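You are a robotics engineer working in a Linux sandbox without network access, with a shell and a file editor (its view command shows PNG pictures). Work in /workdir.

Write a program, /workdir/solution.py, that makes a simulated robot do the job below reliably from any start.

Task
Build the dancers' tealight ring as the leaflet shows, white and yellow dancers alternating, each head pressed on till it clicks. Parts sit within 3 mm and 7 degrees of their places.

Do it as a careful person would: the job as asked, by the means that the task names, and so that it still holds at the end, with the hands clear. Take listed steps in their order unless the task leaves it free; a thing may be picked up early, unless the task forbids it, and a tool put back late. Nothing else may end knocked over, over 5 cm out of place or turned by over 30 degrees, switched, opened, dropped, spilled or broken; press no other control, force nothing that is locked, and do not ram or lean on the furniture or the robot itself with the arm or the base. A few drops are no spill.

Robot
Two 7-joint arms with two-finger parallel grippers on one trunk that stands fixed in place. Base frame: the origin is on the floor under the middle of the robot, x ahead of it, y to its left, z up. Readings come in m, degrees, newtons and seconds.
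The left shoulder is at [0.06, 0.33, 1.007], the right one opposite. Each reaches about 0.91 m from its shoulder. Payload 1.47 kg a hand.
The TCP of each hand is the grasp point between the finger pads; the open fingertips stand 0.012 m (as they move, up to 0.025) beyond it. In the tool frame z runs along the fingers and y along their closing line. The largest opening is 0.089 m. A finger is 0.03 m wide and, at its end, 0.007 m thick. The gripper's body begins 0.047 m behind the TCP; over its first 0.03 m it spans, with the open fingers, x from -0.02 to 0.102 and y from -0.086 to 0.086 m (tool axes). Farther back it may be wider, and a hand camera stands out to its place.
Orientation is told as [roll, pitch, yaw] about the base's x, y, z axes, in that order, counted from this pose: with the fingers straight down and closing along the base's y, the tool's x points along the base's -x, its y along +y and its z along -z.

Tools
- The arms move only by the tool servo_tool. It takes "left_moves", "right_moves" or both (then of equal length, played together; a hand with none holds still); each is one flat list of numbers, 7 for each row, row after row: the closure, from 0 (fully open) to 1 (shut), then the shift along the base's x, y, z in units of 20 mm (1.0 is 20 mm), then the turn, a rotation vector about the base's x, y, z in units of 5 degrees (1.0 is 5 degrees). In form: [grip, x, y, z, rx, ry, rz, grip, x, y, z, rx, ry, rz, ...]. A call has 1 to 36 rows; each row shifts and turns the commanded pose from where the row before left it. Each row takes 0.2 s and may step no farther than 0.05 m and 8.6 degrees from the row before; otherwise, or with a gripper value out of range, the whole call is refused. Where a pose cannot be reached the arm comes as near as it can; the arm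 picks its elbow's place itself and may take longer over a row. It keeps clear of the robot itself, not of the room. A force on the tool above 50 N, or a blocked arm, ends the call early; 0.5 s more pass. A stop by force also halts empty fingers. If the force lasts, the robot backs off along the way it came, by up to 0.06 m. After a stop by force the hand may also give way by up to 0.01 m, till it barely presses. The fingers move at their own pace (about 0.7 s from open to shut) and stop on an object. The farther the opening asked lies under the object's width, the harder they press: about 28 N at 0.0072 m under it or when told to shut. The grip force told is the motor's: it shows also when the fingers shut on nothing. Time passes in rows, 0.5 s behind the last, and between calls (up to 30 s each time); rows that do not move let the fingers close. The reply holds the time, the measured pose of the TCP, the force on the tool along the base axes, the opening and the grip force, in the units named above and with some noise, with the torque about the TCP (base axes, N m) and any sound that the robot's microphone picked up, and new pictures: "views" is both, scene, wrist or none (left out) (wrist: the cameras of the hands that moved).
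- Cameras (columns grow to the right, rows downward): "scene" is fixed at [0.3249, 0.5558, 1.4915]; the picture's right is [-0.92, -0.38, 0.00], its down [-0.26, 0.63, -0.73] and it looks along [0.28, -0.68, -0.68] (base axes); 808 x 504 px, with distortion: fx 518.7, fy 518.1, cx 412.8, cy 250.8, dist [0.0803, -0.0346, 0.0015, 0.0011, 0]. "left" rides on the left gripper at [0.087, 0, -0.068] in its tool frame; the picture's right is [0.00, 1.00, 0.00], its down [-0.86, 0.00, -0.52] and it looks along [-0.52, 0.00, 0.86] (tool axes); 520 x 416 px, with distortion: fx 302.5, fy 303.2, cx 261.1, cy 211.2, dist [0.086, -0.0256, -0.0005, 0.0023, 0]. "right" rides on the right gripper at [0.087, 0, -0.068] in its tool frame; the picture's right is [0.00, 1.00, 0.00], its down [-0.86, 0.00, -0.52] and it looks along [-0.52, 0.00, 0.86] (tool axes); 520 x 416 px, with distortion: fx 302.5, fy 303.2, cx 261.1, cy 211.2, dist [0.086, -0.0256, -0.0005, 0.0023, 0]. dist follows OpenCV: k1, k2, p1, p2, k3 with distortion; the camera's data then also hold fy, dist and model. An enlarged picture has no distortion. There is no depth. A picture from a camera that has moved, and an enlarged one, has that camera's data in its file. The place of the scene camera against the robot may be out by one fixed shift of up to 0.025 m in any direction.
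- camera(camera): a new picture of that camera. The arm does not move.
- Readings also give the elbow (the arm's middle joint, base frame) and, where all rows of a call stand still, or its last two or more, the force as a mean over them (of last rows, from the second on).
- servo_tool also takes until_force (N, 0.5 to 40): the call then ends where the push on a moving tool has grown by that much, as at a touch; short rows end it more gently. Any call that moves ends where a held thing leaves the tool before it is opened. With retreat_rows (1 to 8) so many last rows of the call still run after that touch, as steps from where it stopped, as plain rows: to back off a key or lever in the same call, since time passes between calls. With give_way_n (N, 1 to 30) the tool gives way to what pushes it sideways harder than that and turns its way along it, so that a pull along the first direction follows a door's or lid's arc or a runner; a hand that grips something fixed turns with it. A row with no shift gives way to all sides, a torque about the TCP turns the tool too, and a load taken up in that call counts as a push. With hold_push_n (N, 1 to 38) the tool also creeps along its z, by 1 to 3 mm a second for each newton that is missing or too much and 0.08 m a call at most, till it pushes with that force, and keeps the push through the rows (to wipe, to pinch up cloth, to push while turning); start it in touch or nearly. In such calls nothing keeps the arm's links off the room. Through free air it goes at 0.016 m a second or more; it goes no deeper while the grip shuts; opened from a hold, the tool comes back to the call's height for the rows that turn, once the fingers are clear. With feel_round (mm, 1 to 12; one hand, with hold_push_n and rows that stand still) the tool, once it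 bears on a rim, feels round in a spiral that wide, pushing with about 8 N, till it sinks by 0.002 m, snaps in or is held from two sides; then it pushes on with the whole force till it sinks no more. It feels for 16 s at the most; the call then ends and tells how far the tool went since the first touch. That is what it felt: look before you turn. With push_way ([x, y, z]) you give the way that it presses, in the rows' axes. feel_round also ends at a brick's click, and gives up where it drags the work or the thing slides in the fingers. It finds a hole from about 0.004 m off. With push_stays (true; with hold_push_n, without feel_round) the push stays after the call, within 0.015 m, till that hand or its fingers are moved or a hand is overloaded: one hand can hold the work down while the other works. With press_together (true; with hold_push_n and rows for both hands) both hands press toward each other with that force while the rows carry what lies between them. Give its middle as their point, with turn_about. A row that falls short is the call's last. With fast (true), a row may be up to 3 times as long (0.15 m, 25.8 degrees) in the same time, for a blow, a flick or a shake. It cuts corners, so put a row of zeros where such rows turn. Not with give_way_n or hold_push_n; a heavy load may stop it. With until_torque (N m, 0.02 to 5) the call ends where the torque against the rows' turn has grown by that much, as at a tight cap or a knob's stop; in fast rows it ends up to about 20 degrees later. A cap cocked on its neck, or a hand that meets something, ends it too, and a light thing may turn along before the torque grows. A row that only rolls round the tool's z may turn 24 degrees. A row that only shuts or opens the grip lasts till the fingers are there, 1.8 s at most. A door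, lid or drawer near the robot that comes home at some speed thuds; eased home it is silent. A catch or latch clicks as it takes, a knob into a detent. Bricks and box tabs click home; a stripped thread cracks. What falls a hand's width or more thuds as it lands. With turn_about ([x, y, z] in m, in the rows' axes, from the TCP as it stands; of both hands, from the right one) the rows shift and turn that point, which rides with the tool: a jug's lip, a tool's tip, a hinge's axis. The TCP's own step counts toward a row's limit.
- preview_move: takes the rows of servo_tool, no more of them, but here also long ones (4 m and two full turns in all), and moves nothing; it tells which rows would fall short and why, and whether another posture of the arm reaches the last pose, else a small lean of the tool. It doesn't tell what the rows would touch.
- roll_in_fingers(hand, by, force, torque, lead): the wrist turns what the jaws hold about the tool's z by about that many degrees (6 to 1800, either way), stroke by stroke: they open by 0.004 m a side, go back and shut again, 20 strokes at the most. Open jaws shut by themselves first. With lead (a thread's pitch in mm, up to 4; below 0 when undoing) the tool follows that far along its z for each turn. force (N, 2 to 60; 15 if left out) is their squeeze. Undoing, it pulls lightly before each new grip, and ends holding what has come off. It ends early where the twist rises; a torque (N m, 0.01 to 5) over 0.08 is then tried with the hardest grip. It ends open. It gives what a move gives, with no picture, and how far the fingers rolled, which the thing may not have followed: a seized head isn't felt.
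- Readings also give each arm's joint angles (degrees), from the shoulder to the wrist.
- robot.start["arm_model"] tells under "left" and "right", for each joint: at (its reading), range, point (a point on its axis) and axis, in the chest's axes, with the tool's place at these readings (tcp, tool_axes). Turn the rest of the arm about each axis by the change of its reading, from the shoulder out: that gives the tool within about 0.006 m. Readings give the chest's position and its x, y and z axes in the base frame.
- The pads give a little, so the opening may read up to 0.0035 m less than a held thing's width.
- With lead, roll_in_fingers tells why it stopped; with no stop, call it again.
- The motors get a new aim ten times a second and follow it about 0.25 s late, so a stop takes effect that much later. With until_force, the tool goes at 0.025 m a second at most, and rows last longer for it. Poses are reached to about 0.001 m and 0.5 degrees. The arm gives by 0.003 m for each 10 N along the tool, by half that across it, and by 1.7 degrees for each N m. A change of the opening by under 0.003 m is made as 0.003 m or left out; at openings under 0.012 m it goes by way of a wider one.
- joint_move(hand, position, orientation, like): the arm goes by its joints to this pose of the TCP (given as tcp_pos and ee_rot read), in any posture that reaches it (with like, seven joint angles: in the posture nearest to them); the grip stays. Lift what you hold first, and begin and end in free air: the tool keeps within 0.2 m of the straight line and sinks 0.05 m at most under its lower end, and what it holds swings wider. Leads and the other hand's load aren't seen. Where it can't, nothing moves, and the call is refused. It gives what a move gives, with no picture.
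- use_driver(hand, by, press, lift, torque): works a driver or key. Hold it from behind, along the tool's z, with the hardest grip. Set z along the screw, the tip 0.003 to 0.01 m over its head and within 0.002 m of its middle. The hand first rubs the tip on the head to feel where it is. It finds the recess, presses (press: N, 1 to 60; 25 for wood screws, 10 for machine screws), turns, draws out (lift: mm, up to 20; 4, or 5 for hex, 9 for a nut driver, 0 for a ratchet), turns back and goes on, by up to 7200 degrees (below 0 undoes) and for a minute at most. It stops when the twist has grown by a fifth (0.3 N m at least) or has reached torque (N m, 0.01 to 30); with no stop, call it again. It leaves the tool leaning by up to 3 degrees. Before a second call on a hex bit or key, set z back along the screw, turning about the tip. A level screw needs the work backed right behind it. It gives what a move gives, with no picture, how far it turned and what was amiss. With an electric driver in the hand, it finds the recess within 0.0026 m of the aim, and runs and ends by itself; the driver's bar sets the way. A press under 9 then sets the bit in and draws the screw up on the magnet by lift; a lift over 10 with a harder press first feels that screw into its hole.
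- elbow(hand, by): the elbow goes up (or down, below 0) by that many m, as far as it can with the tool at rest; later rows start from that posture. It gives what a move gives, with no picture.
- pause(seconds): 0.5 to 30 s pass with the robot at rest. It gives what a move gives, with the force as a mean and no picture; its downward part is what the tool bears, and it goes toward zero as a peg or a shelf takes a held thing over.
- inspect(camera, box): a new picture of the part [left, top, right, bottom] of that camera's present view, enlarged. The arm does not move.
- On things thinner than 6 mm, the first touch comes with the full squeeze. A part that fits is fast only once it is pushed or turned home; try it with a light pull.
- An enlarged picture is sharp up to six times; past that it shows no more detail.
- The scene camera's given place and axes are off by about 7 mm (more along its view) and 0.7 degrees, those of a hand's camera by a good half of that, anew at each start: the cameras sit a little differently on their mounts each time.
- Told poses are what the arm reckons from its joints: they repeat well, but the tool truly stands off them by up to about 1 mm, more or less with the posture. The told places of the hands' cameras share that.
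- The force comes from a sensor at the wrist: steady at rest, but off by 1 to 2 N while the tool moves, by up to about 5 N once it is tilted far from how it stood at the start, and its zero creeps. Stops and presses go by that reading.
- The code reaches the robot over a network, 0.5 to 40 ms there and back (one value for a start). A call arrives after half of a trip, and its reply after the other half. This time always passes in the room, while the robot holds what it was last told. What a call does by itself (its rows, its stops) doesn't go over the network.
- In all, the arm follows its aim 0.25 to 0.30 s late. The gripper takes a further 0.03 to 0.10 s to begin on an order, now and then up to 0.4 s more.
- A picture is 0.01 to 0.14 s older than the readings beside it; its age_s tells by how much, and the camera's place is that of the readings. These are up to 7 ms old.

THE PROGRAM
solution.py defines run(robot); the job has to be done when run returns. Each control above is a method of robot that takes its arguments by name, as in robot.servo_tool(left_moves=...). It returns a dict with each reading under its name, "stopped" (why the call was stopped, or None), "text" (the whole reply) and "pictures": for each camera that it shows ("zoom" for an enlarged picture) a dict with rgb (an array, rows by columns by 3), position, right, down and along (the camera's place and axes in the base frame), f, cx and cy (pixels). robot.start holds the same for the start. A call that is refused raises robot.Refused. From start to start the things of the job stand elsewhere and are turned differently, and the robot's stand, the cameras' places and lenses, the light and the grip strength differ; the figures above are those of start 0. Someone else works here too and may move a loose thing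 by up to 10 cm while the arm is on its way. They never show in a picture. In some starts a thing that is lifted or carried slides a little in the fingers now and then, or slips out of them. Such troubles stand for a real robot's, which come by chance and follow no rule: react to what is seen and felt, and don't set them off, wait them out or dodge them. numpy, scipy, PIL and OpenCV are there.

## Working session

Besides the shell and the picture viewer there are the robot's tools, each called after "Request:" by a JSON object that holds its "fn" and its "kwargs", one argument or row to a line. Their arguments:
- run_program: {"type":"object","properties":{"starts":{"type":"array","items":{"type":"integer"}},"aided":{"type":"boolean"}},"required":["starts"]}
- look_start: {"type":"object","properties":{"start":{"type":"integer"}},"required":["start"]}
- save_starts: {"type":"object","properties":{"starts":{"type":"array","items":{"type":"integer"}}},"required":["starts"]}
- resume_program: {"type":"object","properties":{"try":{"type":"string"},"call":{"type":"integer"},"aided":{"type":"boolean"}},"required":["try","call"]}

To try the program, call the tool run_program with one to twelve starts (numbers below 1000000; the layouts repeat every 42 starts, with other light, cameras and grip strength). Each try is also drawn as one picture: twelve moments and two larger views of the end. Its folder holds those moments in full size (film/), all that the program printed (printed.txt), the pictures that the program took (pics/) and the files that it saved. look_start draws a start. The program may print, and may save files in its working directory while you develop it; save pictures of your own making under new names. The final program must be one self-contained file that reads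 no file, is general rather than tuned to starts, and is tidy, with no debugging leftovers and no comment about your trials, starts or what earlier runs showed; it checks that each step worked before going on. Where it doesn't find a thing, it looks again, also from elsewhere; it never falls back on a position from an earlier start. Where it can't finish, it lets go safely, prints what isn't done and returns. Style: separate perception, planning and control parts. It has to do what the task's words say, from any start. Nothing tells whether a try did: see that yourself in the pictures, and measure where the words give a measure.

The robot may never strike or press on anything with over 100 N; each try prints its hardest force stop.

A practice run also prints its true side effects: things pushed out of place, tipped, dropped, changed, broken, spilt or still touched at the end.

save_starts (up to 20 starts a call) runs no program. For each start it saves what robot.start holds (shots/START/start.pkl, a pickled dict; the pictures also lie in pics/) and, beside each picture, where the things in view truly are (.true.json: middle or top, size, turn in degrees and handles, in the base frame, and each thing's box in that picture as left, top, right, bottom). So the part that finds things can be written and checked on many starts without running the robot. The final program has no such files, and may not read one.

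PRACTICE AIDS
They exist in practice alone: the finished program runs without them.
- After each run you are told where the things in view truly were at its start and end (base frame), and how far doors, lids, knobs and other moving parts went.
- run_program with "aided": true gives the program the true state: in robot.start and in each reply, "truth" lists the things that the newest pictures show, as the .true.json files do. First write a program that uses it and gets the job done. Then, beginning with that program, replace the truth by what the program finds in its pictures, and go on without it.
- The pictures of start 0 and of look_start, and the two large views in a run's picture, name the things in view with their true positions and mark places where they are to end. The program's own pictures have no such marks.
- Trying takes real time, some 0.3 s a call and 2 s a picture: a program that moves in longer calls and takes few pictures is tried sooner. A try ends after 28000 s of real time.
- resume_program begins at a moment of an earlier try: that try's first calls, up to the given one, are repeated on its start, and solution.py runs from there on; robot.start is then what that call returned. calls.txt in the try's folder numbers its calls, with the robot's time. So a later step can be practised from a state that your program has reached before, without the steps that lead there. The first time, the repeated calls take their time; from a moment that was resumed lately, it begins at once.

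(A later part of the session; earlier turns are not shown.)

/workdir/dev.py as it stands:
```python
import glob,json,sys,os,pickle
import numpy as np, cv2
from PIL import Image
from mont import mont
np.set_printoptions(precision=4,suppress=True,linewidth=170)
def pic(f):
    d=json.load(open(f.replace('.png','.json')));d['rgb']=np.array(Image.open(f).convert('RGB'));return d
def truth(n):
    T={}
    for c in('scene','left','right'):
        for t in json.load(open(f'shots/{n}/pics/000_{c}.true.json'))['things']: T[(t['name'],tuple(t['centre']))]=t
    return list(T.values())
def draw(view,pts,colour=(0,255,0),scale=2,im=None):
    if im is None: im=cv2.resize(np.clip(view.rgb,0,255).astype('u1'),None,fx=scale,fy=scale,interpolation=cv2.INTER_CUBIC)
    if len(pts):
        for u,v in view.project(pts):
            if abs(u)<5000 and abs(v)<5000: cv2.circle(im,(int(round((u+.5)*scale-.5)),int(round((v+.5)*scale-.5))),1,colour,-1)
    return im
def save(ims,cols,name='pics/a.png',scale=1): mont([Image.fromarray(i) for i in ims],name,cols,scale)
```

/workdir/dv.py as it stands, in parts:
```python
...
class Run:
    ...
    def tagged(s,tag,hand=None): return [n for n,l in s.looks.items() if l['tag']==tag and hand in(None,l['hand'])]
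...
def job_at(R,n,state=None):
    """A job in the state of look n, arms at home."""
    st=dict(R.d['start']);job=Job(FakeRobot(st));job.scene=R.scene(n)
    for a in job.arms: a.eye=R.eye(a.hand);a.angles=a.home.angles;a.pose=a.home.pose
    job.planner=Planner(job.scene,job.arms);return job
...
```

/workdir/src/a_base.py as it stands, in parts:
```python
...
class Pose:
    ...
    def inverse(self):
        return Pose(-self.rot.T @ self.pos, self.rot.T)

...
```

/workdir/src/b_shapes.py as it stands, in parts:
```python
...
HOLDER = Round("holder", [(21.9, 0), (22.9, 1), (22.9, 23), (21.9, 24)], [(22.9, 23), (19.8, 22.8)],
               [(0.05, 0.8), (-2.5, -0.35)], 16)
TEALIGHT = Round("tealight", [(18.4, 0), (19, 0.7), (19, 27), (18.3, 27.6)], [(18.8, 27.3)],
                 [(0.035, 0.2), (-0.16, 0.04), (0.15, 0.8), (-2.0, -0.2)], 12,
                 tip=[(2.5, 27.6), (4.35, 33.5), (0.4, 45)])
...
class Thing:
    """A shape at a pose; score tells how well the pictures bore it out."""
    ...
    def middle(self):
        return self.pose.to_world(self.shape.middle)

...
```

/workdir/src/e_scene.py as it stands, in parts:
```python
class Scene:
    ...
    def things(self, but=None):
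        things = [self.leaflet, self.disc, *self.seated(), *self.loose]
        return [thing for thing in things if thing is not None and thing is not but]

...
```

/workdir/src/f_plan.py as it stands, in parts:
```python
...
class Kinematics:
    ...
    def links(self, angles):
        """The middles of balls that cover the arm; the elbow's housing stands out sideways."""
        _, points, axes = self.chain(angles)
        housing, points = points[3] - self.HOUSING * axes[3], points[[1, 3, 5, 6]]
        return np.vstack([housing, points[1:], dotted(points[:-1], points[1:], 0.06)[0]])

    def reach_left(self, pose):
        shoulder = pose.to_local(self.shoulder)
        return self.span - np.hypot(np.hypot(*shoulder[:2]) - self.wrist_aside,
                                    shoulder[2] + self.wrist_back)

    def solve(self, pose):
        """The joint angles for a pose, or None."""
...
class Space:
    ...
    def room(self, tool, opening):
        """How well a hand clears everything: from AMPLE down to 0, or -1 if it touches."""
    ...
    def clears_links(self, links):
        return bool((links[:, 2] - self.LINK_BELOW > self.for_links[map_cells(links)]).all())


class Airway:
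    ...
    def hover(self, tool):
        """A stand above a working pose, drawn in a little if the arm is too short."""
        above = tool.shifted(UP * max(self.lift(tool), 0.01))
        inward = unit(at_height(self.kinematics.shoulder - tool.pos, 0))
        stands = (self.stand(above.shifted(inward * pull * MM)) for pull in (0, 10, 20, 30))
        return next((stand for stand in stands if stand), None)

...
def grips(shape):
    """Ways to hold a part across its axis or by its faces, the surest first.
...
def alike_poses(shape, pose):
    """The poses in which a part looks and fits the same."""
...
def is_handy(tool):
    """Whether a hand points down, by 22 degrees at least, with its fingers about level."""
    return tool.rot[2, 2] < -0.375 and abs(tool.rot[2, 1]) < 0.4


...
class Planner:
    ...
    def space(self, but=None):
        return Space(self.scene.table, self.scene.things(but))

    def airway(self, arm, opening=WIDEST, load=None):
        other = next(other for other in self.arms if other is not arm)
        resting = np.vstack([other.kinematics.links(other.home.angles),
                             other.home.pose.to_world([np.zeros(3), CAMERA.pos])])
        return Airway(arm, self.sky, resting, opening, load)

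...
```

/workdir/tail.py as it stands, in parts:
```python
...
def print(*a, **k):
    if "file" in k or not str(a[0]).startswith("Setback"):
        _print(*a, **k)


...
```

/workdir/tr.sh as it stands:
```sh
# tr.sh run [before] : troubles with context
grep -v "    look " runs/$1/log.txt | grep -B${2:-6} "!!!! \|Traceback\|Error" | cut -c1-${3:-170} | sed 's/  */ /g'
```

Request:
{"fn": "run_program", "kwargs": {
  "starts": [10,11,13,14,15,16,18,19,2,17],
  "aided": true
}}

```text
start 10: the program ran to its end; ended at 729 s after 337 calls; force stops 0; side effects: none; picture: runs/017_start10/film.png
truly, at the start (base frame, m): slotted disc middle [0.649, 0.031, 0.749], turned -70.0 degrees; dancer middle [0.558, 0.313, 0.791], turned -83.0 degrees; dancer middle [0.628, 0.322, 0.791], turned -83.0 degrees; dancer middle [0.697, 0.331, 0.791], turned -83.0 degrees; dancer middle [0.709, 0.242, 0.791], turned -83.0 degrees; dancer middle [0.639, 0.233, 0.791], turned -83.0 degrees; dancer middle [0.57, 0.224, 0.791], turned -83.0 degrees; brass holder middle [0.876, -0.327, 0.752], turned -66.0 degrees; battery tealight middle [0.908, -0.23, 0.763], turned 135.0 degrees; clear tube shade middle [0.586, -0.397, 0.777], turned -165.0 degrees; bead head middle [0.478, -0.052, 0.749], turned -89.0 degrees; bead head middle [0.469, 0.066, 0.749], turned -175.0 degrees; bead head middle [0.501, -0.153, 0.749], turned -159.0 degrees; bead head middle [0.62, -0.23, 0.757], turned -90.0 degrees; bead head middle [0.509, -0.216, 0.749], turned 114.0 degrees; board of dancers middle [0.633, 0.278, 0.749], turned -83.0 degrees
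truly, at the end (base frame, m): slotted disc middle [0.602, 0.02, 0.749], turned -70.0 degrees; dancer middle [0.558, 0.313, 0.791], turned -83.0 degrees; dancer middle [0.628, 0.322, 0.791], turned -83.0 degrees; dancer middle [0.697, 0.331, 0.791], turned -83.0 degrees; dancer middle [0.709, 0.242, 0.791], turned -83.0 degrees; dancer middle [0.639, 0.233, 0.791], turned -83.0 degrees; dancer middle [0.57, 0.224, 0.791], turned -83.0 degrees; brass holder middle [0.876, -0.327, 0.752], turned -66.0 degrees; battery tealight middle [0.908, -0.23, 0.763], turned 135.0 degrees; clear tube shade middle [0.586, -0.397, 0.777], turned -165.0 degrees; bead head middle [0.478, -0.052, 0.749], turned -89.0 degrees; bead head middle [0.501, -0.153, 0.749], turned -159.0 degrees; bead head middle [0.509, -0.216, 0.749], turned 114.0 degrees; board of lamp parts middle [0.65, -0.23, 0.744], turned -90.0 degrees
Not done: 1 x holder still to be fitted.
Not done: 1 x tealight still to be fitted.
Not done: 1 x tube still to be fitted.
Not done: 3 x white dancer still to be fitted.
Not done: 3 x yellow dancer still to be fitted.
Not done: 6 x head still to be fitted.
filled 0 calls 337 clock 729.4 real 826

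start 11: the program ran to its end; ended at 1389 s after 824 calls; force stops 0; side effects: none; picture: runs/017_start11/film.png
truly, at the start (base frame, m): slotted disc middle [0.585, 0.047, 0.749], turned -76.0 degrees; dancer middle [0.491, 0.334, 0.791], turned -99.0 degrees; dancer middle [0.56, 0.323, 0.791], turned -99.0 degrees; dancer middle [0.629, 0.312, 0.791], turned -99.0 degrees; dancer middle [0.615, 0.223, 0.791], turned -99.0 degrees; dancer middle [0.546, 0.234, 0.791], turned -99.0 degrees; dancer middle [0.476, 0.245, 0.791], turned -99.0 degrees; brass holder middle [0.403, 0.026, 0.752], turned 179.0 degrees; battery tealight middle [0.752, -0.299, 0.763], turned -141.0 degrees; clear tube shade middle [0.681, -0.389, 0.777], turned -56.0 degrees; bead head middle [0.413, -0.182, 0.749], turned -20.0 degrees; bead head middle [0.409, -0.302, 0.749], turned -42.0 degrees; bead head middle [0.538, -0.438, 0.749], turned -164.0 degrees; bead head middle [0.701, -0.221, 0.749], turned -159.0 degrees; bead head middle [0.52, -0.23, 0.757], turned -90.0 degrees; bead head middle [0.405, -0.126, 0.749], turned -50.0 degrees
truly, at the end (base frame, m): slotted disc middle [0.586, 0.046, 0.749], turned -77.0 degrees; dancer middle [0.646, 0.06, 0.791], turned 103.0 degrees; dancer middle [0.628, 0.001, 0.791], turned -137.0 degrees; dancer middle [0.569, -0.012, 0.791], turned 163.0 degrees; dancer middle [0.527, 0.032, 0.791], turned -77.0 degrees; dancer middle [0.545, 0.09, 0.791], turned 43.0 degrees; dancer middle [0.604, 0.105, 0.791], turned -17.0 degrees; brass holder middle [0.587, 0.046, 0.76], turned -169.0 degrees; battery tealight middle [0.587, 0.046, 0.775], turned -113.0 degrees; clear tube shade middle [0.587, 0.047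, 0.795], turned -22.0 degrees; bead head middle [0.545, 0.09, 0.834], turned -61.0 degrees; bead head middle [0.646, 0.06, 0.834], turned -14.0 degrees; bead head middle [0.527, 0.032, 0.834], turned -134.0 degrees; bead head middle [0.692, 0.019, 0.75], turned 6.0 degrees; bead head middle [0.569, -0.012, 0.834], turned -46.0 degrees; bead head middle [0.604, 0.105, 0.834], turned -20.0 degrees
filled 14 calls 824 clock 1388.6 real 1681

start 13: the program ran to its end; ended at 992 s after 533 calls; force stops 0; side effects: none; picture: runs/017_start13/film.png
truly, at the start (base frame, m): slotted disc middle [0.587, 0.011, 0.749], turned -92.0 degrees; dancer middle [0.483, 0.332, 0.791], turned -92.0 degrees; dancer middle [0.553, 0.33, 0.791], turned -92.0 degrees; dancer middle [0.623, 0.328, 0.791], turned -92.0 degrees; dancer middle [0.62, 0.238, 0.791], turned -92.0 degrees; dancer middle [0.55, 0.24, 0.791], turned -92.0 degrees; dancer middle [0.48, 0.242, 0.791], turned -92.0 degrees; brass holder middle [0.403, -0.175, 0.752], turned 58.0 degrees; battery tealight middle [0.401, -0.053, 0.763], turned -51.0 degrees; clear tube shade middle [0.754, -0.255, 0.777], turned -4.0 degrees; bead head middle [0.709, -0.177, 0.749], turned -129.0 degrees; bead head middle [0.422, -0.376, 0.749], turned -98.0 degrees; bead head middle [0.464, -0.376, 0.749], turned -59.0 degrees; bead head middle [0.41, 0.144, 0.749], turned 44.0 degrees; bead head middle [0.52, -0.23, 0.757], turned -90.0 degrees; bead head middle [0.387, 0.054, 0.749], turned -36.0 degrees
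truly, at the end (base frame, m): slotted disc middle [0.588, 0.011, 0.749], turned -92.0 degrees; dancer middle [0.654, -0.023, 0.762], turned -51.0 degrees; dancer middle [0.553, 0.33, 0.791], turned -92.0 degrees; dancer middle [0.559, 0.064, 0.791], turned -152.0 degrees; dancer middle [0.62, 0.238, 0.791], turned -92.0 degrees; dancer middle [0.649, 0.009, 0.791], turned -92.0 degrees; dancer middle [0.48, 0.242, 0.791], turned -92.0 degrees; brass holder middle [0.588, 0.011, 0.76], turned 168.0 degrees; battery tealight middle [0.588, 0.012, 0.775], turned -65.0 degrees; clear tube shade middle [0.588, 0.011, 0.795], turned 16.0 degrees; bead head middle [0.422, -0.376, 0.749], turned -98.0 degrees; bead head middle [0.464, -0.376, 0.749], turned -59.0 degrees; bead head middle [0.41, 0.144, 0.749], turned 44.0 degrees; bead head middle [0.52, -0.23, 0.757], turned -90.0 degrees; bead head middle [0.387, 0.054, 0.749], turned -36.0 degrees; board of dancers middle [0.551, 0.285, 0.749], turned -92.0 degrees
filled 5 calls 533 clock 991.5 real 1388

start 14: the program ran to its end; ended at 702 s after 504 calls; force stops 0; side effects: ring dancer3 is still touched; picture: runs/017_start14/film.png
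truly, at the start (base frame, m): slotted disc middle [0.636, -0.066, 0.749], turned -80.0 degrees; dancer middle [0.492, 0.213, 0.791], turned -73.0 degrees; dancer middle [0.558, 0.234, 0.791], turned -73.0 degrees; dancer middle [0.625, 0.255, 0.791], turned -73.0 degrees; dancer middle [0.652, 0.169, 0.791], turned -73.0 degrees; dancer middle [0.585, 0.148, 0.791], turned -73.0 degrees; dancer middle [0.519, 0.127, 0.791], turned -73.0 degrees; brass holder middle [0.625, -0.268, 0.76], turned -90.0 degrees; battery tealight middle [0.625, -0.392, 0.77], turned -90.0 degrees; clear tube shade middle [0.557, -0.52, 0.777], turned 117.0 degrees; bead head middle [0.446, -0.248, 0.749], turned 63.0 degrees; bead head middle [0.439, -0.437, 0.749], turned 30.0 degrees; bead head middle [0.773, -0.421, 0.749], turned -100.0 degrees; bead head middle [0.698, -0.472, 0.749], turned 106.0 degrees; bead head middle [0.57, -0.33, 0.757], turned -90.0 degrees; bead head middle [0.452, -0.355, 0.749], turned -156.0 degrees
truly, at the end (base frame, m): slotted disc middle [0.576, -0.025, 0.749], turned -80.0 degrees; dancer middle [0.537, 0.022, 0.791], turned 40.0 degrees; dancer middle [0.598, 0.033, 0.791], turned -20.0 degrees; dancer middle [0.636, -0.015, 0.791], turned -80.0 degrees; dancer middle [0.516, -0.035, 0.809], turned -80.0 degrees; dancer middle [0.555, -0.082, 0.791], turned -21.0 degrees; dancer middle [0.48, -0.037, 0.762], turned -62.0 degrees; brass holder middle [0.576, -0.025, 0.76], turned -65.0 degrees; battery tealight middle [0.576, -0.024, 0.775], turned -57.0 degrees; clear tube shade middle [0.577, -0.024, 0.795], turned 159.0 degrees; bead head middle [0.446, -0.248, 0.749], turned 63.0 degrees; bead head middle [0.439, -0.437, 0.749], turned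 30.0 degrees; bead head middle [0.773, -0.421, 0.749], turned -100.0 degrees; bead head middle [0.698, -0.472, 0.749], turned 106.0 degrees; bead head middle [0.57, -0.33, 0.757], turned -90.0 degrees; bead head middle [0.452, -0.355, 0.749], turned -156.0 degrees
filled 7 calls 504 clock 702.4 real 754

start 15: the program ran to its end; ended at 991 s after 589 calls; force stops 0; side effects: none; picture: runs/017_start15/film.png
truly, at the start (base frame, m): slotted disc middle [0.561, 0.021, 0.749], turned -101.0 degrees; dancer middle [0.47, 0.339, 0.791], turned -94.0 degrees; dancer middle [0.54, 0.333, 0.791], turned -94.0 degrees; dancer middle [0.609, 0.328, 0.791], turned -94.0 degrees; dancer middle [0.603, 0.238, 0.791], turned -94.0 degrees; dancer middle [0.533, 0.244, 0.791], turned -94.0 degrees; dancer middle [0.463, 0.249, 0.791], turned -94.0 degrees; brass holder middle [0.393, -0.141, 0.752], turned -50.0 degrees; battery tealight middle [0.642, -0.378, 0.763], turned 73.0 degrees; clear tube shade middle [0.41, 0.013, 0.777], turned 144.0 degrees; bead head middle [0.419, -0.293, 0.749], turned 20.0 degrees; bead head middle [0.407, -0.246, 0.749], turned 39.0 degrees; bead head middle [0.545, -0.408, 0.749], turned -129.0 degrees; bead head middle [0.383, -0.065, 0.749], turned 71.0 degrees; bead head middle [0.52, -0.23, 0.757], turned -90.0 degrees; bead head middle [0.818, -0.255, 0.749], turned 158.0 degrees
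truly, at the end (base frame, m): slotted disc middle [0.561, 0.021, 0.749], turned -101.0 degrees; dancer middle [0.602, 0.066, 0.791], turned 139.0 degrees; dancer middle [0.542, 0.079, 0.791], turned -162.0 degrees; dancer middle [0.581, -0.037, 0.791], turned -161.0 degrees; dancer middle [0.521, -0.025, 0.791], turned -41.0 degrees; dancer middle [0.502, 0.033, 0.791], turned -101.0 degrees; dancer middle [0.585, 0.146, 0.744], turned -95.0 degrees; brass holder middle [0.562, 0.021, 0.76], turned -50.0 degrees; battery tealight middle [0.561, 0.02, 0.775], turned 112.0 degrees; clear tube shade middle [0.562, 0.02, 0.795], turned 153.0 degrees; bead head middle [0.419, -0.293, 0.749], turned 20.0 degrees; bead head middle [0.407, -0.246, 0.749], turned 39.0 degrees; bead head middle [0.545, -0.408, 0.749], turned -129.0 degrees; bead head middle [0.383, -0.065, 0.749], turned 71.0 degrees; bead head middle [0.52, -0.23, 0.757], turned -90.0 degrees; board of dancers middle [0.536, 0.288, 0.749], turned -94.0 degrees
filled 8 calls 589 clock 991.1 real 1155

start 16: the program ran to its end; ended at 1332 s after 726 calls; force stops 0; side effects: none; picture: runs/017_start16/film.png
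truly, at the start (base frame, m): slotted disc middle [0.717, 0.1, 0.749], turned -55.0 degrees; dancer middle [0.623, 0.381, 0.791], turned -86.0 degrees; dancer middle [0.693, 0.385, 0.791], turned -86.0 degrees; dancer middle [0.763, 0.39, 0.791], turned -86.0 degrees; dancer middle [0.768, 0.3, 0.791], turned -86.0 degrees; dancer middle [0.699, 0.295, 0.791], turned -86.0 degrees; dancer middle [0.629, 0.291, 0.791], turned -86.0 degrees; brass holder middle [0.558, -0.19, 0.752], turned 162.0 degrees; battery tealight middle [0.894, -0.233, 0.763], turned 116.0 degrees; clear tube shade middle [0.779, -0.174, 0.785], turned -92.0 degrees; bead head middle [0.634, -0.261, 0.757], turned -90.0 degrees; bead head middle [0.835, -0.348, 0.749], turned -8.0 degrees; bead head middle [0.544, 0.03, 0.749], turned 45.0 degrees; bead head middle [0.555, 0.226, 0.749], turned 57.0 degrees; bead head middle [0.679, -0.171, 0.757], turned -92.0 degrees; bead head middle [0.768, -0.287, 0.749], turned 167.0 degrees
truly, at the end (base frame, m): slotted disc middle [0.598, 0.022, 0.749], turned -55.0 degrees; dancer middle [0.648, 0.056, 0.791], turned 125.0 degrees; dancer middle [0.547, -0.013, 0.791], turned 125.0 degrees; dancer middle [0.543, 0.048, 0.791], turned 65.0 degrees; dancer middle [0.653, -0.004, 0.791], turned -115.0 degrees; dancer middle [0.602, -0.039, 0.791], turned 5.0 degrees; dancer middle [0.593, 0.082, 0.791], turned 5.0 degrees; brass holder middle [0.598, 0.022, 0.76], turned 179.0 degrees; battery tealight middle [0.598, 0.021, 0.775], turned -179.0 degrees; clear tube shade middle [0.599, 0.022, 0.795], turned -62.0 degrees; bead head middle [0.634, -0.261, 0.757], turned -90.0 degrees; bead head middle [0.648, 0.056, 0.834], turned 92.0 degrees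; bead head middle [0.543, 0.048, 0.834], turned 14.0 degrees; bead head middle [0.555, 0.226, 0.749], turned 57.0 degrees; bead head middle [0.895, 0.047, 0.75], turned 35.0 degrees; bead head middle [0.768, -0.287, 0.749], turned 167.0 degrees
filled 11 calls 726 clock 1331.8 real 1791

start 18: the program ran to its end; ended at 1071 s after 572 calls; force stops 0; side effects: none; picture: runs/017_start18/film.png
truly, at the start (base frame, m): slotted disc middle [0.514, 0.155, 0.749], turned -117.0 degrees; dancer middle [0.419, 0.431, 0.791], turned -94.0 degrees; dancer middle [0.489, 0.426, 0.791], turned -94.0 degrees; dancer middle [0.559, 0.421, 0.791], turned -94.0 degrees; dancer middle [0.552, 0.331, 0.791], turned -94.0 degrees; dancer middle [0.482, 0.336, 0.791], turned -94.0 degrees; dancer middle [0.412, 0.342, 0.791], turned -94.0 degrees; brass holder middle [0.354, -0.111, 0.752], turned 89.0 degrees; battery tealight middle [0.568, -0.328, 0.763], turned -176.0 degrees; clear tube shade middle [0.432, -0.238, 0.783], turned -94.0 degrees; bead head middle [0.654, -0.162, 0.749], turned -62.0 degrees; bead head middle [0.346, -0.165, 0.749], turned 173.0 degrees; bead head middle [0.347, -0.049, 0.749], turned 107.0 degrees; bead head middle [0.34, 0.0, 0.749], turned -72.0 degrees; bead head middle [0.47, -0.13, 0.757], turned -90.0 degrees; bead head middle [0.655, -0.058, 0.749], turned -13.0 degrees
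truly, at the end (base frame, m): slotted disc middle [0.514, 0.155, 0.749], turned -117.0 degrees; dancer middle [0.565, 0.189, 0.791], turned 124.0 degrees; dancer middle [0.489, 0.426, 0.791], turned -94.0 degrees; dancer middle [0.518, 0.094, 0.791], turned -177.0 degrees; dancer middle [0.552, 0.331, 0.791], turned -94.0 degrees; dancer middle [0.46, 0.182, 0.791], turned -116.0 degrees; dancer middle [0.462, 0.249, 0.744], turned 125.0 degrees; brass holder middle [0.515, 0.155, 0.76], turned 123.0 degrees; battery tealight middle [0.514, 0.155, 0.775], turned -91.0 degrees; clear tube shade middle [0.515, 0.156, 0.795], turned -132.0 degrees; bead head middle [0.655, -0.153, 0.749], turned -63.0 degrees; bead head middle [0.346, -0.165, 0.749], turned 173.0 degrees; bead head middle [0.347, -0.049, 0.749], turned 107.0 degrees; bead head middle [0.34, 0.0, 0.749], turned -72.0 degrees; bead head middle [0.47, -0.13, 0.757], turned -90.0 degrees; bead head middle [0.655, -0.058, 0.749], turned -13.0 degrees
filled 6 calls 572 clock 1071.1 real 1382

start 19: the program ran to its end; ended at 635 s after 483 calls; force stops 0; side effects: ring dancer1 is still touched; picture: runs/017_start19/film.png
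truly, at the start (base frame, m): slotted disc middle [0.617, 0.004, 0.749], turned -86.0 degrees; dancer middle [0.524, 0.274, 0.791], turned -86.0 degrees; dancer middle [0.594, 0.279, 0.791], turned -86.0 degrees; dancer middle [0.663, 0.284, 0.791], turned -86.0 degrees; dancer middle [0.67, 0.194, 0.791], turned -86.0 degrees; dancer middle [0.6, 0.189, 0.791], turned -86.0 degrees; dancer middle [0.53, 0.184, 0.791], turned -86.0 degrees; brass holder middle [0.46, -0.062, 0.752], turned 161.0 degrees; battery tealight middle [0.829, -0.385, 0.763], turned -58.0 degrees; clear tube shade middle [0.586, -0.453, 0.777], turned -170.0 degrees; bead head middle [0.439, -0.16, 0.749], turned 172.0 degrees; bead head middle [0.433, 0.031, 0.749], turned -41.0 degrees; bead head middle [0.445, -0.271, 0.749], turned 172.0 degrees; bead head middle [0.657, -0.401, 0.749], turned -159.0 degrees; bead head middle [0.586, -0.27, 0.757], turned -90.0 degrees; bead head middle [0.462, -0.364, 0.749], turned 127.0 degrees
truly, at the end (base frame, m): slotted disc middle [0.607, 0.018, 0.749], turned -86.0 degrees; dancer middle [0.668, 0.023, 0.791], turned -86.0 degrees; dancer middle [0.634, 0.073, 0.81], turned -26.0 degrees; dancer middle [0.58, -0.037, 0.791], turned -25.0 degrees; dancer middle [0.67, 0.194, 0.791], turned -86.0 degrees; dancer middle [0.573, 0.068, 0.791], turned 34.0 degrees; dancer middle [0.639, 0.073, 0.762], turned -5.0 degrees; brass holder middle [0.607, 0.018, 0.76], turned 157.0 degrees; battery tealight middle [0.607, 0.018, 0.775], turned -28.0 degrees; clear tube shade middle [0.608, 0.018, 0.795], turned -126.0 degrees; bead head middle [0.439, -0.16, 0.749], turned 172.0 degrees; bead head middle [0.433, 0.031, 0.749], turned -41.0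 degrees; bead head middle [0.445, -0.271, 0.749], turned 172.0 degrees; bead head middle [0.657, -0.401, 0.749], turned -159.0 degrees; bead head middle [0.586, -0.27, 0.757], turned -90.0 degrees; bead head middle [0.462, -0.364, 0.749], turned 127.0 degrees
filled 6 calls 483 clock 634.8 real 651

start 2: the program ran to its end; ended at 980 s after 446 calls; force stops 0; side effects: ring light on the floor; picture: runs/017_start2/film.png
truly, at the start (base frame, m): slotted disc middle [0.542, 0.091, 0.749], turned -97.0 degrees; dancer middle [0.466, 0.387, 0.791], turned -97.0 degrees; dancer middle [0.536, 0.378, 0.791], turned -97.0 degrees; dancer middle [0.605, 0.369, 0.791], turned -97.0 degrees; dancer middle [0.594, 0.28, 0.791], turned -97.0 degrees; dancer middle [0.524, 0.289, 0.791], turned -97.0 degrees; dancer middle [0.455, 0.298, 0.791], turned -97.0 degrees; brass holder middle [0.485, -0.328, 0.752], turned -151.0 degrees; battery tealight middle [0.404, 0.012, 0.763], turned -62.0 degrees; clear tube shade middle [0.632, -0.371, 0.777], turned 91.0 degrees; bead head middle [0.384, -0.129, 0.749], turned -63.0 degrees; bead head middle [0.378, -0.252, 0.749], turned 12.0 degrees; bead head middle [0.722, -0.177, 0.749], turned 46.0 degrees; bead head middle [0.56, -0.263, 0.757], turned 23.0 degrees; bead head middle [0.52, -0.18, 0.757], turned -90.0 degrees; bead head middle [0.427, -0.116, 0.749], turned -91.0 degrees
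truly, at the end (base frame, m): slotted disc middle [0.543, 0.091, 0.749], turned -97.0 degrees; dancer middle [0.466, 0.387, 0.791], turned -97.0 degrees; dancer middle [0.536, 0.378, 0.791], turned -97.0 degrees; dancer middle [0.605, 0.369, 0.791], turned -97.0 degrees; dancer middle [0.594, 0.28, 0.791], turned -97.0 degrees; dancer middle [0.524, 0.289, 0.791], turned -97.0 degrees; dancer middle [0.455, 0.298, 0.791], turned -97.0 degrees; brass holder middle [0.543, 0.091, 0.76], turned -111.0 degrees; clear tube shade middle [0.632, -0.371, 0.777], turned 91.0 degrees; bead head middle [0.384, -0.129, 0.749], turned -63.0 degrees; bead head middle [0.378, -0.252, 0.749], turned 12.0 degrees; bead head middle [0.722, -0.177, 0.749], turned 46.0 degrees; bead head middle [0.56, -0.263, 0.757], turned 23.0 degrees; bead head middle [0.52, -0.18, 0.757], turned -90.0 degrees; bead head middle [0.427, -0.116, 0.749], turned -91.0 degrees; board of lamp parts middle [0.55, -0.18, 0.744], turned -90.0 degrees
Not done: 1 x tealight still to be fitted.
Not done: 1 x tube still to be fitted.
Not done: 3 x white dancer still to be fitted.
Not done: 3 x yellow dancer still to be fitted.
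Not done: 6 x head still to be fitted.
filled 1 calls 446 clock 980.4 real 1265

start 17: the program ran to its end; ended at 712 s after 350 calls; force stops 0; side effects: ring shade on the floor; picture: runs/017_start17/film.png
truly, at the start (base frame, m): slotted disc middle [0.575, -0.007, 0.749], turned -82.0 degrees; dancer middle [0.46, 0.269, 0.791], turned -89.0 degrees; dancer middle [0.53, 0.271, 0.791], turned -89.0 degrees; dancer middle [0.6, 0.272, 0.791], turned -89.0 degrees; dancer middle [0.601, 0.182, 0.791], turned -89.0 degrees; dancer middle [0.531, 0.181, 0.791], turned -89.0 degrees; dancer middle [0.461, 0.179, 0.791], turned -89.0 degrees; brass holder middle [0.41, 0.08, 0.752], turned -26.0 degrees; battery tealight middle [0.407, -0.433, 0.763], turned 134.0 degrees; clear tube shade middle [0.62, -0.28, 0.785], turned -90.0 degrees; bead head middle [0.678, -0.195, 0.749], turned -13.0 degrees; bead head middle [0.586, -0.483, 0.749], turned 39.0 degrees; bead head middle [0.431, -0.209, 0.749], turned 49.0 degrees; bead head middle [0.392, 0.015, 0.749], turned -3.0 degrees; bead head middle [0.52, -0.28, 0.757], turned -90.0 degrees; bead head middle [0.683, -0.382, 0.749], turned 57.0 degrees
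truly, at the end (base frame, m): slotted disc middle [0.575, -0.007, 0.749], turned -82.0 degrees; dancer middle [0.46, 0.269, 0.791], turned -89.0 degrees; dancer middle [0.53, 0.271, 0.791], turned -89.0 degrees; dancer middle [0.6, 0.272, 0.791], turned -89.0 degrees; dancer middle [0.601, 0.182, 0.791], turned -89.0 degrees; dancer middle [0.531, 0.181, 0.791], turned -89.0 degrees; dancer middle [0.461, 0.179, 0.791], turned -89.0 degrees; brass holder middle [0.575, -0.007, 0.76], turned -63.0 degrees; battery tealight middle [0.575, -0.006, 0.775], turned -169.0 degrees; bead head middle [0.678, -0.195, 0.749], turned -13.0 degrees; bead head middle [0.586, -0.483, 0.749], turned 39.0 degrees; bead head middle [0.431, -0.209, 0.749], turned 49.0 degrees; bead head middle [0.392, 0.015, 0.749], turned -3.0 degrees; bead head middle [0.52, -0.28, 0.757], turned -90.0 degrees; bead head middle [0.683, -0.382, 0.749], turned 57.0 degrees; board of lamp parts middle [0.55, -0.28, 0.744], turned -90.0 degrees
Not done: 1 x holder still to be fitted.
Not done: 1 x tube still to be fitted.
Not done: 3 x white dancer still to be fitted.
Not done: 3 x yellow dancer still to be fitted.
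Not done: 6 x head still to be fitted.
filled 1 calls 350 clock 711.6 real 882
```

```bash
cd /workdir && for s in 10 11 13 14 15 16 18 19 2 17; do echo == $s; grep "!!!!\|DEV DROP" runs/017_start$s/log.txt | sed 's/!!!! TROUBLE//; s/  */ /g; s/ [0-9.]*\]/]/' | grep -v "DEV dropped" | cut -c1-110 | awk '{k=$0; sub(/^\[[ 0-9]*\]/,"",k); if (k==p) c++; else {if (c) print "   x" c+1; c=0; print}; p=k} END{if (c) print "   x" c+1}'; done; bash tr.sh 017_start10 8 | head -12
```

```text
== 10
[ 66] no hand can take the holder @ fill/put_aside
   x10
== 11
[ 90] DEV DROP tealight at 0.89 [0.6135 0.0134 0.8864]
[288] DEV DROP yellow dancer at 0.37 [0.5707 0.2136 0.9164]
[448] DEV DROP head at 0.37 [ 0.6672 -0.0956 0.8801]
[576] no hand can take the head @ fill/put_aside
   x8
== 13
[ 64] DEV DROP holder at 0.57 [ 0.5219 -0.0665 0.9041]
[100] the holder is not where it was @ fill/put_aside/pick/confirmed
   x2
[279] DEV DROP white dancer at 0.9 [0.6547 0.0418 0.9229]
[332] the white dancer does not sit in its place @ fill/_insert2/insert/check_seat
[408] the white dancer cannot be seen from near @ fill/choose/examine/two_lookouts
[433] no loose white dancer is in sight @ fill/choose
   x5
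== 14
[ 78] DEV DROP holder at 0.36 [ 0.6231 -0.1824 0.8831]
[301] DEV DROP yellow dancer at 0.91 [ 0.5254 -0.0177 0.9156]
[348] the left hand met something @ fill/_insert2/insert/move
   x2
[387] the left hand met something @ carry_on/_insert2/insert/move
[418] the left hand met something @ fill/_insert2/insert/move
[426] the left hand met something @ carry_on/_insert2/insert/move
[457] the left hand met something @ fill/_insert2/insert/move
[465] the left hand met something @ carry_on/_insert2/insert/move
[496] the left hand met something @ fill/_insert2/insert/move
[504] the left hand met something @ carry_on/_insert2/insert/move
== 15
[ 64] DEV DROP holder at 0.15 [ 0.4257 -0.1139 0.8935]
[260] DEV DROP yellow dancer at 0.71 [0.5274 0.1334 0.9199]
[342] no hand can take the yellow dancer @ fill/put_aside
   x9
== 16
[133] DEV DROP tealight at 0.69 [ 0.7163 -0.0237 0.8942]
[228] DEV DROP white dancer at 0.16 [0.6459 0.3305 0.9171]
[258] no hand can take the white dancer @ fill/put_aside
   x7
[650] the disc is not where it was @ fill/_insert2/insert/aim/follow_disc
[725] DEV DROP head at 0.92 [ 0.607 -0.0473 0.8802]
== 18
[ 91] DEV DROP tealight at 0.31 [ 0.6068 -0.1845 0.8922]
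[310] DEV DROP yellow dancer at 0.08 [0.4274 0.3292 0.9166]
[340] no hand can take the yellow dancer @ fill/put_aside
   x9
== 19
[ 78] DEV DROP holder at 0.63 [ 0.5622 -0.0081 0.8901]
[275] DEV DROP yellow dancer at 0.94 [0.6286 0.0899 0.9174]
[321] the left hand met something @ fill/_insert2/insert/move
[354] the left arm fell short @ fill/_insert2/insert/move
[365] the left arm fell short @ carry_on/_insert2/insert/move
[397] the left hand met something @ fill/_insert2/insert/move
[405] the left hand met something @ carry_on/_insert2/insert/move
[436] the left hand met something @ fill/_insert2/insert/move
[444] the left hand met something @ carry_on/_insert2/insert/move
[475] the left hand met something @ fill/_insert2/insert/move
[483] the left hand met something @ carry_on/_insert2/insert/move
== 2
[ 90] DEV DROP tealight at 0.08 [0.4103 0.0141 0.887 ]
[134] no loose tealight is in sight @ fill/choose
   x3
[247] no hand can take the tealight @ fill/put_aside
[289] no loose tealight is in sight @ fill/choose
   x2
[358] no hand can take the tealight @ fill/put_aside
[402] no loose tealight is in sight @ fill/choose
   x2
== 17
[114] DEV DROP tube at 0.39 [ 0.6157 -0.1725 0.9104]
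[141] the holder cannot be seen from near @ fill/choose/examine/two_lookouts
[167] no loose holder is in sight @ fill/choose
   x8
[ 66 107.2] transfer None (0.3s)
[ 66 107.2] transfer None (0.1s)
[ 66 107.2] transfer left grip [14. 0. 28.] pitch 55 open 0.066 [[0.63 0.46 0.777] tilt 35 cam 60 c25] [[0.615 0.458 0.768] tilt 55 cam -60 c41] (0.1s)
[ 66 107.2] transfer None (0.3s)
[ 66 107.2] transfer None (0.1s)
[ 66 107.2] transfer None (0.1s)
[ 66 107.2] transfer None (0.1s)
[ 66 107.2] transfer None (0.1s)
[ 66 107.2] !!!! TROUBLE no hand can take the holder @ fill/put_aside
--
[ 96 172.6] transfer None (0.4s)
[ 96 172.6] transfer None (0.1s)
```

```bash
cd /workdir && cat > t9.py <<'EOF'
from dv import *
R=Run('017_start10');n=R.tagged('survey')[7];job=job_at(R,n);sc=job.scene;pl=job.planner;arm=job.arms[1];K=arm.kinematics
print(K.shoulder,K.span,K.wrist_back,K.wrist_aside)
for t in sc.things(): print(t.shape.name,np.round(t.middle,3),round(t.score,2),round(t.lean)) if t.middle[0]>.75 else 0
for sh in (HOLDER,TEALIGHT):
  t=max((t for t in sc.loose if t.shape is sh),key=lambda t:t.score);sp=pl.space(but=t);seen=set()
  for g in grips(sh):
    best=max(((K.reach_left(p@g.tool),k,p@g.tool) for k,p in enumerate(alike_poses(sh,t.pose)) if is_handy(p@g.tool)),default=None)
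    if best and best[0]>0:
        tool=best[2];aw=pl.airway(arm,g.width+.02,Thing(sh,g.tool.inverse()));a=K.solve(tool)
        print(sh.name,np.round(g.tool.pos*1e3),round(np.degrees(np.arcsin(g.tool.rot[2,0]))),'reach',round(best[0],3),'room',sp.room(tool,g.width+.01),sp.room(tool,g.width),a if a is None else (a.round(),sp.clears_links(K.links(a))),bool(aw.hover(tool)))
print(K.limits.T)
EOF
python t9.py | cut -c1-170 | head -50
```

```text
[ 0.0602 -0.3302  1.0069] 0.6488099965442669 0.2468842799974849 0.07602372673758256
leaflet [0.86  0.047 0.87 ] 0.89 0
tealight [ 0.907 -0.229  0.754] 0.86 0
holder [ 0.876 -0.326  0.751] 0.91 1
holder [ 9.  0. 33.] 30 reach 0.029 room 2 2 (array([ 0., 67.,  0., 57., -1., 26.,  3.]), True) True
holder [-9.  0. 33.] -30 reach 0.029 room 2 2 None False
holder [12.  0. 30.] 45 reach 0.062 room 2 2 (array([ -2.,  64.,   0.,  72., -24.,  -2.,  24.]), True) True
holder [-12.   0.  30.] -45 reach 0.062 room -1 -1 (array([  -2.,   64.,    0.,   72.,  -24.,   -2., -156.]), True) False
holder [14.  0. 28.] 55 reach 0.07 room 2 2 (array([  2.,  67.,   0.,  77.,   8., -19.,  -5.]), False) True
holder [-14.   0.  28.] -55 reach 0.07 room -1 -1 None True
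holder [ 9.  0. 27.] 30 reach 0.028 room -1 -1 (array([ 0., 68.,  0., 57., -1., 25.,  3.]), True) True
holder [-9.  0. 27.] -30 reach 0.028 room -1 -1 None False
holder [12.  0. 24.] 45 reach 0.061 room -1 -1 (array([ -2.,  65.,   0.,  71., -26.,  -2.,  26.]), True) True
holder [-12.   0.  24.] -45 reach 0.061 room -1 -1 (array([  -2.,   65.,    0.,   71.,  -26.,   -2., -154.]), True) False
holder [14.  0. 30.] 30 reach 0.034 room 2 2 (array([ 0., 66.,  0., 60., -1., 24.,  3.]), True) True
holder [-3.  0. 36.] -30 reach 0.024 room 2 2 None False
holder [ 3.  0. 36.] 30 reach 0.024 room 2 2 (array([ 0., 68.,  0., 54., -1., 27.,  3.]), True) True
holder [-14.   0.  30.] -30 reach 0.034 room 2 2 None False
holder [14.  0. 22.] 55 reach 0.068 room -1 -1 (array([  2.,  68.,   0.,  76.,   7., -19.,  -5.]), False) True
holder [-14.   0.  22.] -55 reach 0.068 room -1 -1 None True
holder [16.  0. 26.] 45 reach 0.065 room -1 -1 (array([ -3.,  64.,   0.,  73., -31.,  -2.,  30.]), True) True
holder [-8.  0. 34.] -45 reach 0.059 room -1 -1 (array([  -2.,   64.,    0.,   71.,  -19.,   -1., -161.]), True) False
holder [ 8.  0. 34.] 45 reach 0.059 room 2 2 (array([ -2.,  64.,   0.,  71., -19.,  -1.,  19.]), True) True
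holder [-16.   0.  26.] -45 reach 0.065 room -1 -1 (array([  -3.,   64.,    0.,   73.,  -31.,   -2., -150.]), True) False
holder [18.  0. 23.] 55 reach 0.072 room -1 -1 (array([  2.,  67.,   0.,  77.,   7., -20.,  -4.]), False) True
holder [-11.   0.  33.] -55 reach 0.068 room -1 -1 None True
holder [11.  0. 33.] 55 reach 0.068 room 2 2 (array([  2.,  67.,   0.,  76.,   8., -18.,  -5.]), False) True
holder [-18.   0.  23.] -55 reach 0.072 room -1 -1 None True
holder [14.  0. 24.] 30 reach 0.033 room -1 -1 (array([ 0., 66.,  0., 60., -1., 24.,  3.]), True) True
holder [-3.  0. 30.] -30 reach 0.023 room 2 2 None False
holder [ 3.  0. 30.] 30 reach 0.023 room 2 2 (array([ 0., 69.,  0., 54., -1., 27.,  3.]), True) True
holder [-14.   0.  24.] -30 reach 0.033 room -1 -1 None False
holder [16.  0. 20.] 45 reach 0.064 room -1 -1 None True
holder [-8.  0. 28.] -45 reach 0.057 room -1 -1 (array([  -2.,   65.,    0.,   71.,  -20.,   -1., -159.]), True) False
holder [ 8.  0. 28.] 45 reach 0.057 room 2 2 (array([ -2.,  65.,   0.,  71., -20.,  -1.,  21.]), True) True
holder [-16.   0.  20.] -45 reach 0.064 room -1 -1 None False
holder [18.  0. 17.] 55 reach 0.07 room -1 -1 (array([  2.,  68.,   0.,  77.,   7., -20.,  -4.]), False) True
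holder [-11.   0.  27.] -55 reach 0.066 room -1 -1 None True
holder [11.  0. 27.] 55 reach 0.066 room 2 -1 (array([  2.,  68.,   0.,  75.,   8., -18.,  -5.]), False) True
holder [-18.   0.  17.] -55 reach 0.07 room -1 -1 None True
tealight [13.  0. 33.] 45 reach 0.026 room 2 2 (array([  6.,  72.,   0.,  54., -27.,   9.,  31.]), True) True
tealight [-13.   0.  33.] -45 reach 0.026 room -1 -1 (array([   6.,   72.,    0.,   54.,  -27.,    9., -149.]), True) True
tealight [16.  0. 31.] 55 reach 0.037 room 2 2 None False
tealight [-16.   0.  31.] -55 reach 0.037 room -1 -1 None True
tealight [13.  0. 27.] 45 reach 0.025 room -1 -1 (array([  6.,  74.,   0.,  53., -27.,   9.,  31.]), True) True
tealight [-13.   0.  27.] -45 reach 0.025 room -1 -1 (array([   6.,   74.,    0.,   53.,  -27.,    9., -149.]), True) True
tealight [15.  0. 24.] 55 reach 0.034 room -1 -1 None False
tealight [-15.   0.  24.] -55 reach 0.034 room -1 -1 None True
tealight [18.  0. 29.] 45 reach 0.03 room 2 2 (array([  6.,  72.,   0.,  56., -30.,   8.,  33.]), True) True
tealight [-9.  0. 38.] -45 reach 0.023 room 2 2 (array([   6.,   73.,    0.,   52.,  -25.,   11., -151.]), True) True
```

```bash
cd /workdir && wc -l src/*.py tail.py dv.py && ls runs | tail -30
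```

```text
   113 src/a_base.py
   368 src/b_shapes.py
   296 src/c_view.py
   172 src/d_survey.py
   149 src/e_scene.py
   495 src/f_plan.py
   141 src/g_control.py
   422 src/h_job.py
   224 tail.py
    42 dv.py
  2422 total
014_start0
014_start1
014_start3
014_start8
015_start0
015_start1
015_start3
015_start8
016_start0
016_start1
016_start12
016_start17
016_start2
016_start3
016_start4
016_start5
016_start6
016_start7
016_start8
016_start9
017_start10
017_start11
017_start13
017_start14
017_start15
017_start16
017_start17
017_start18
017_start19
017_start2
```

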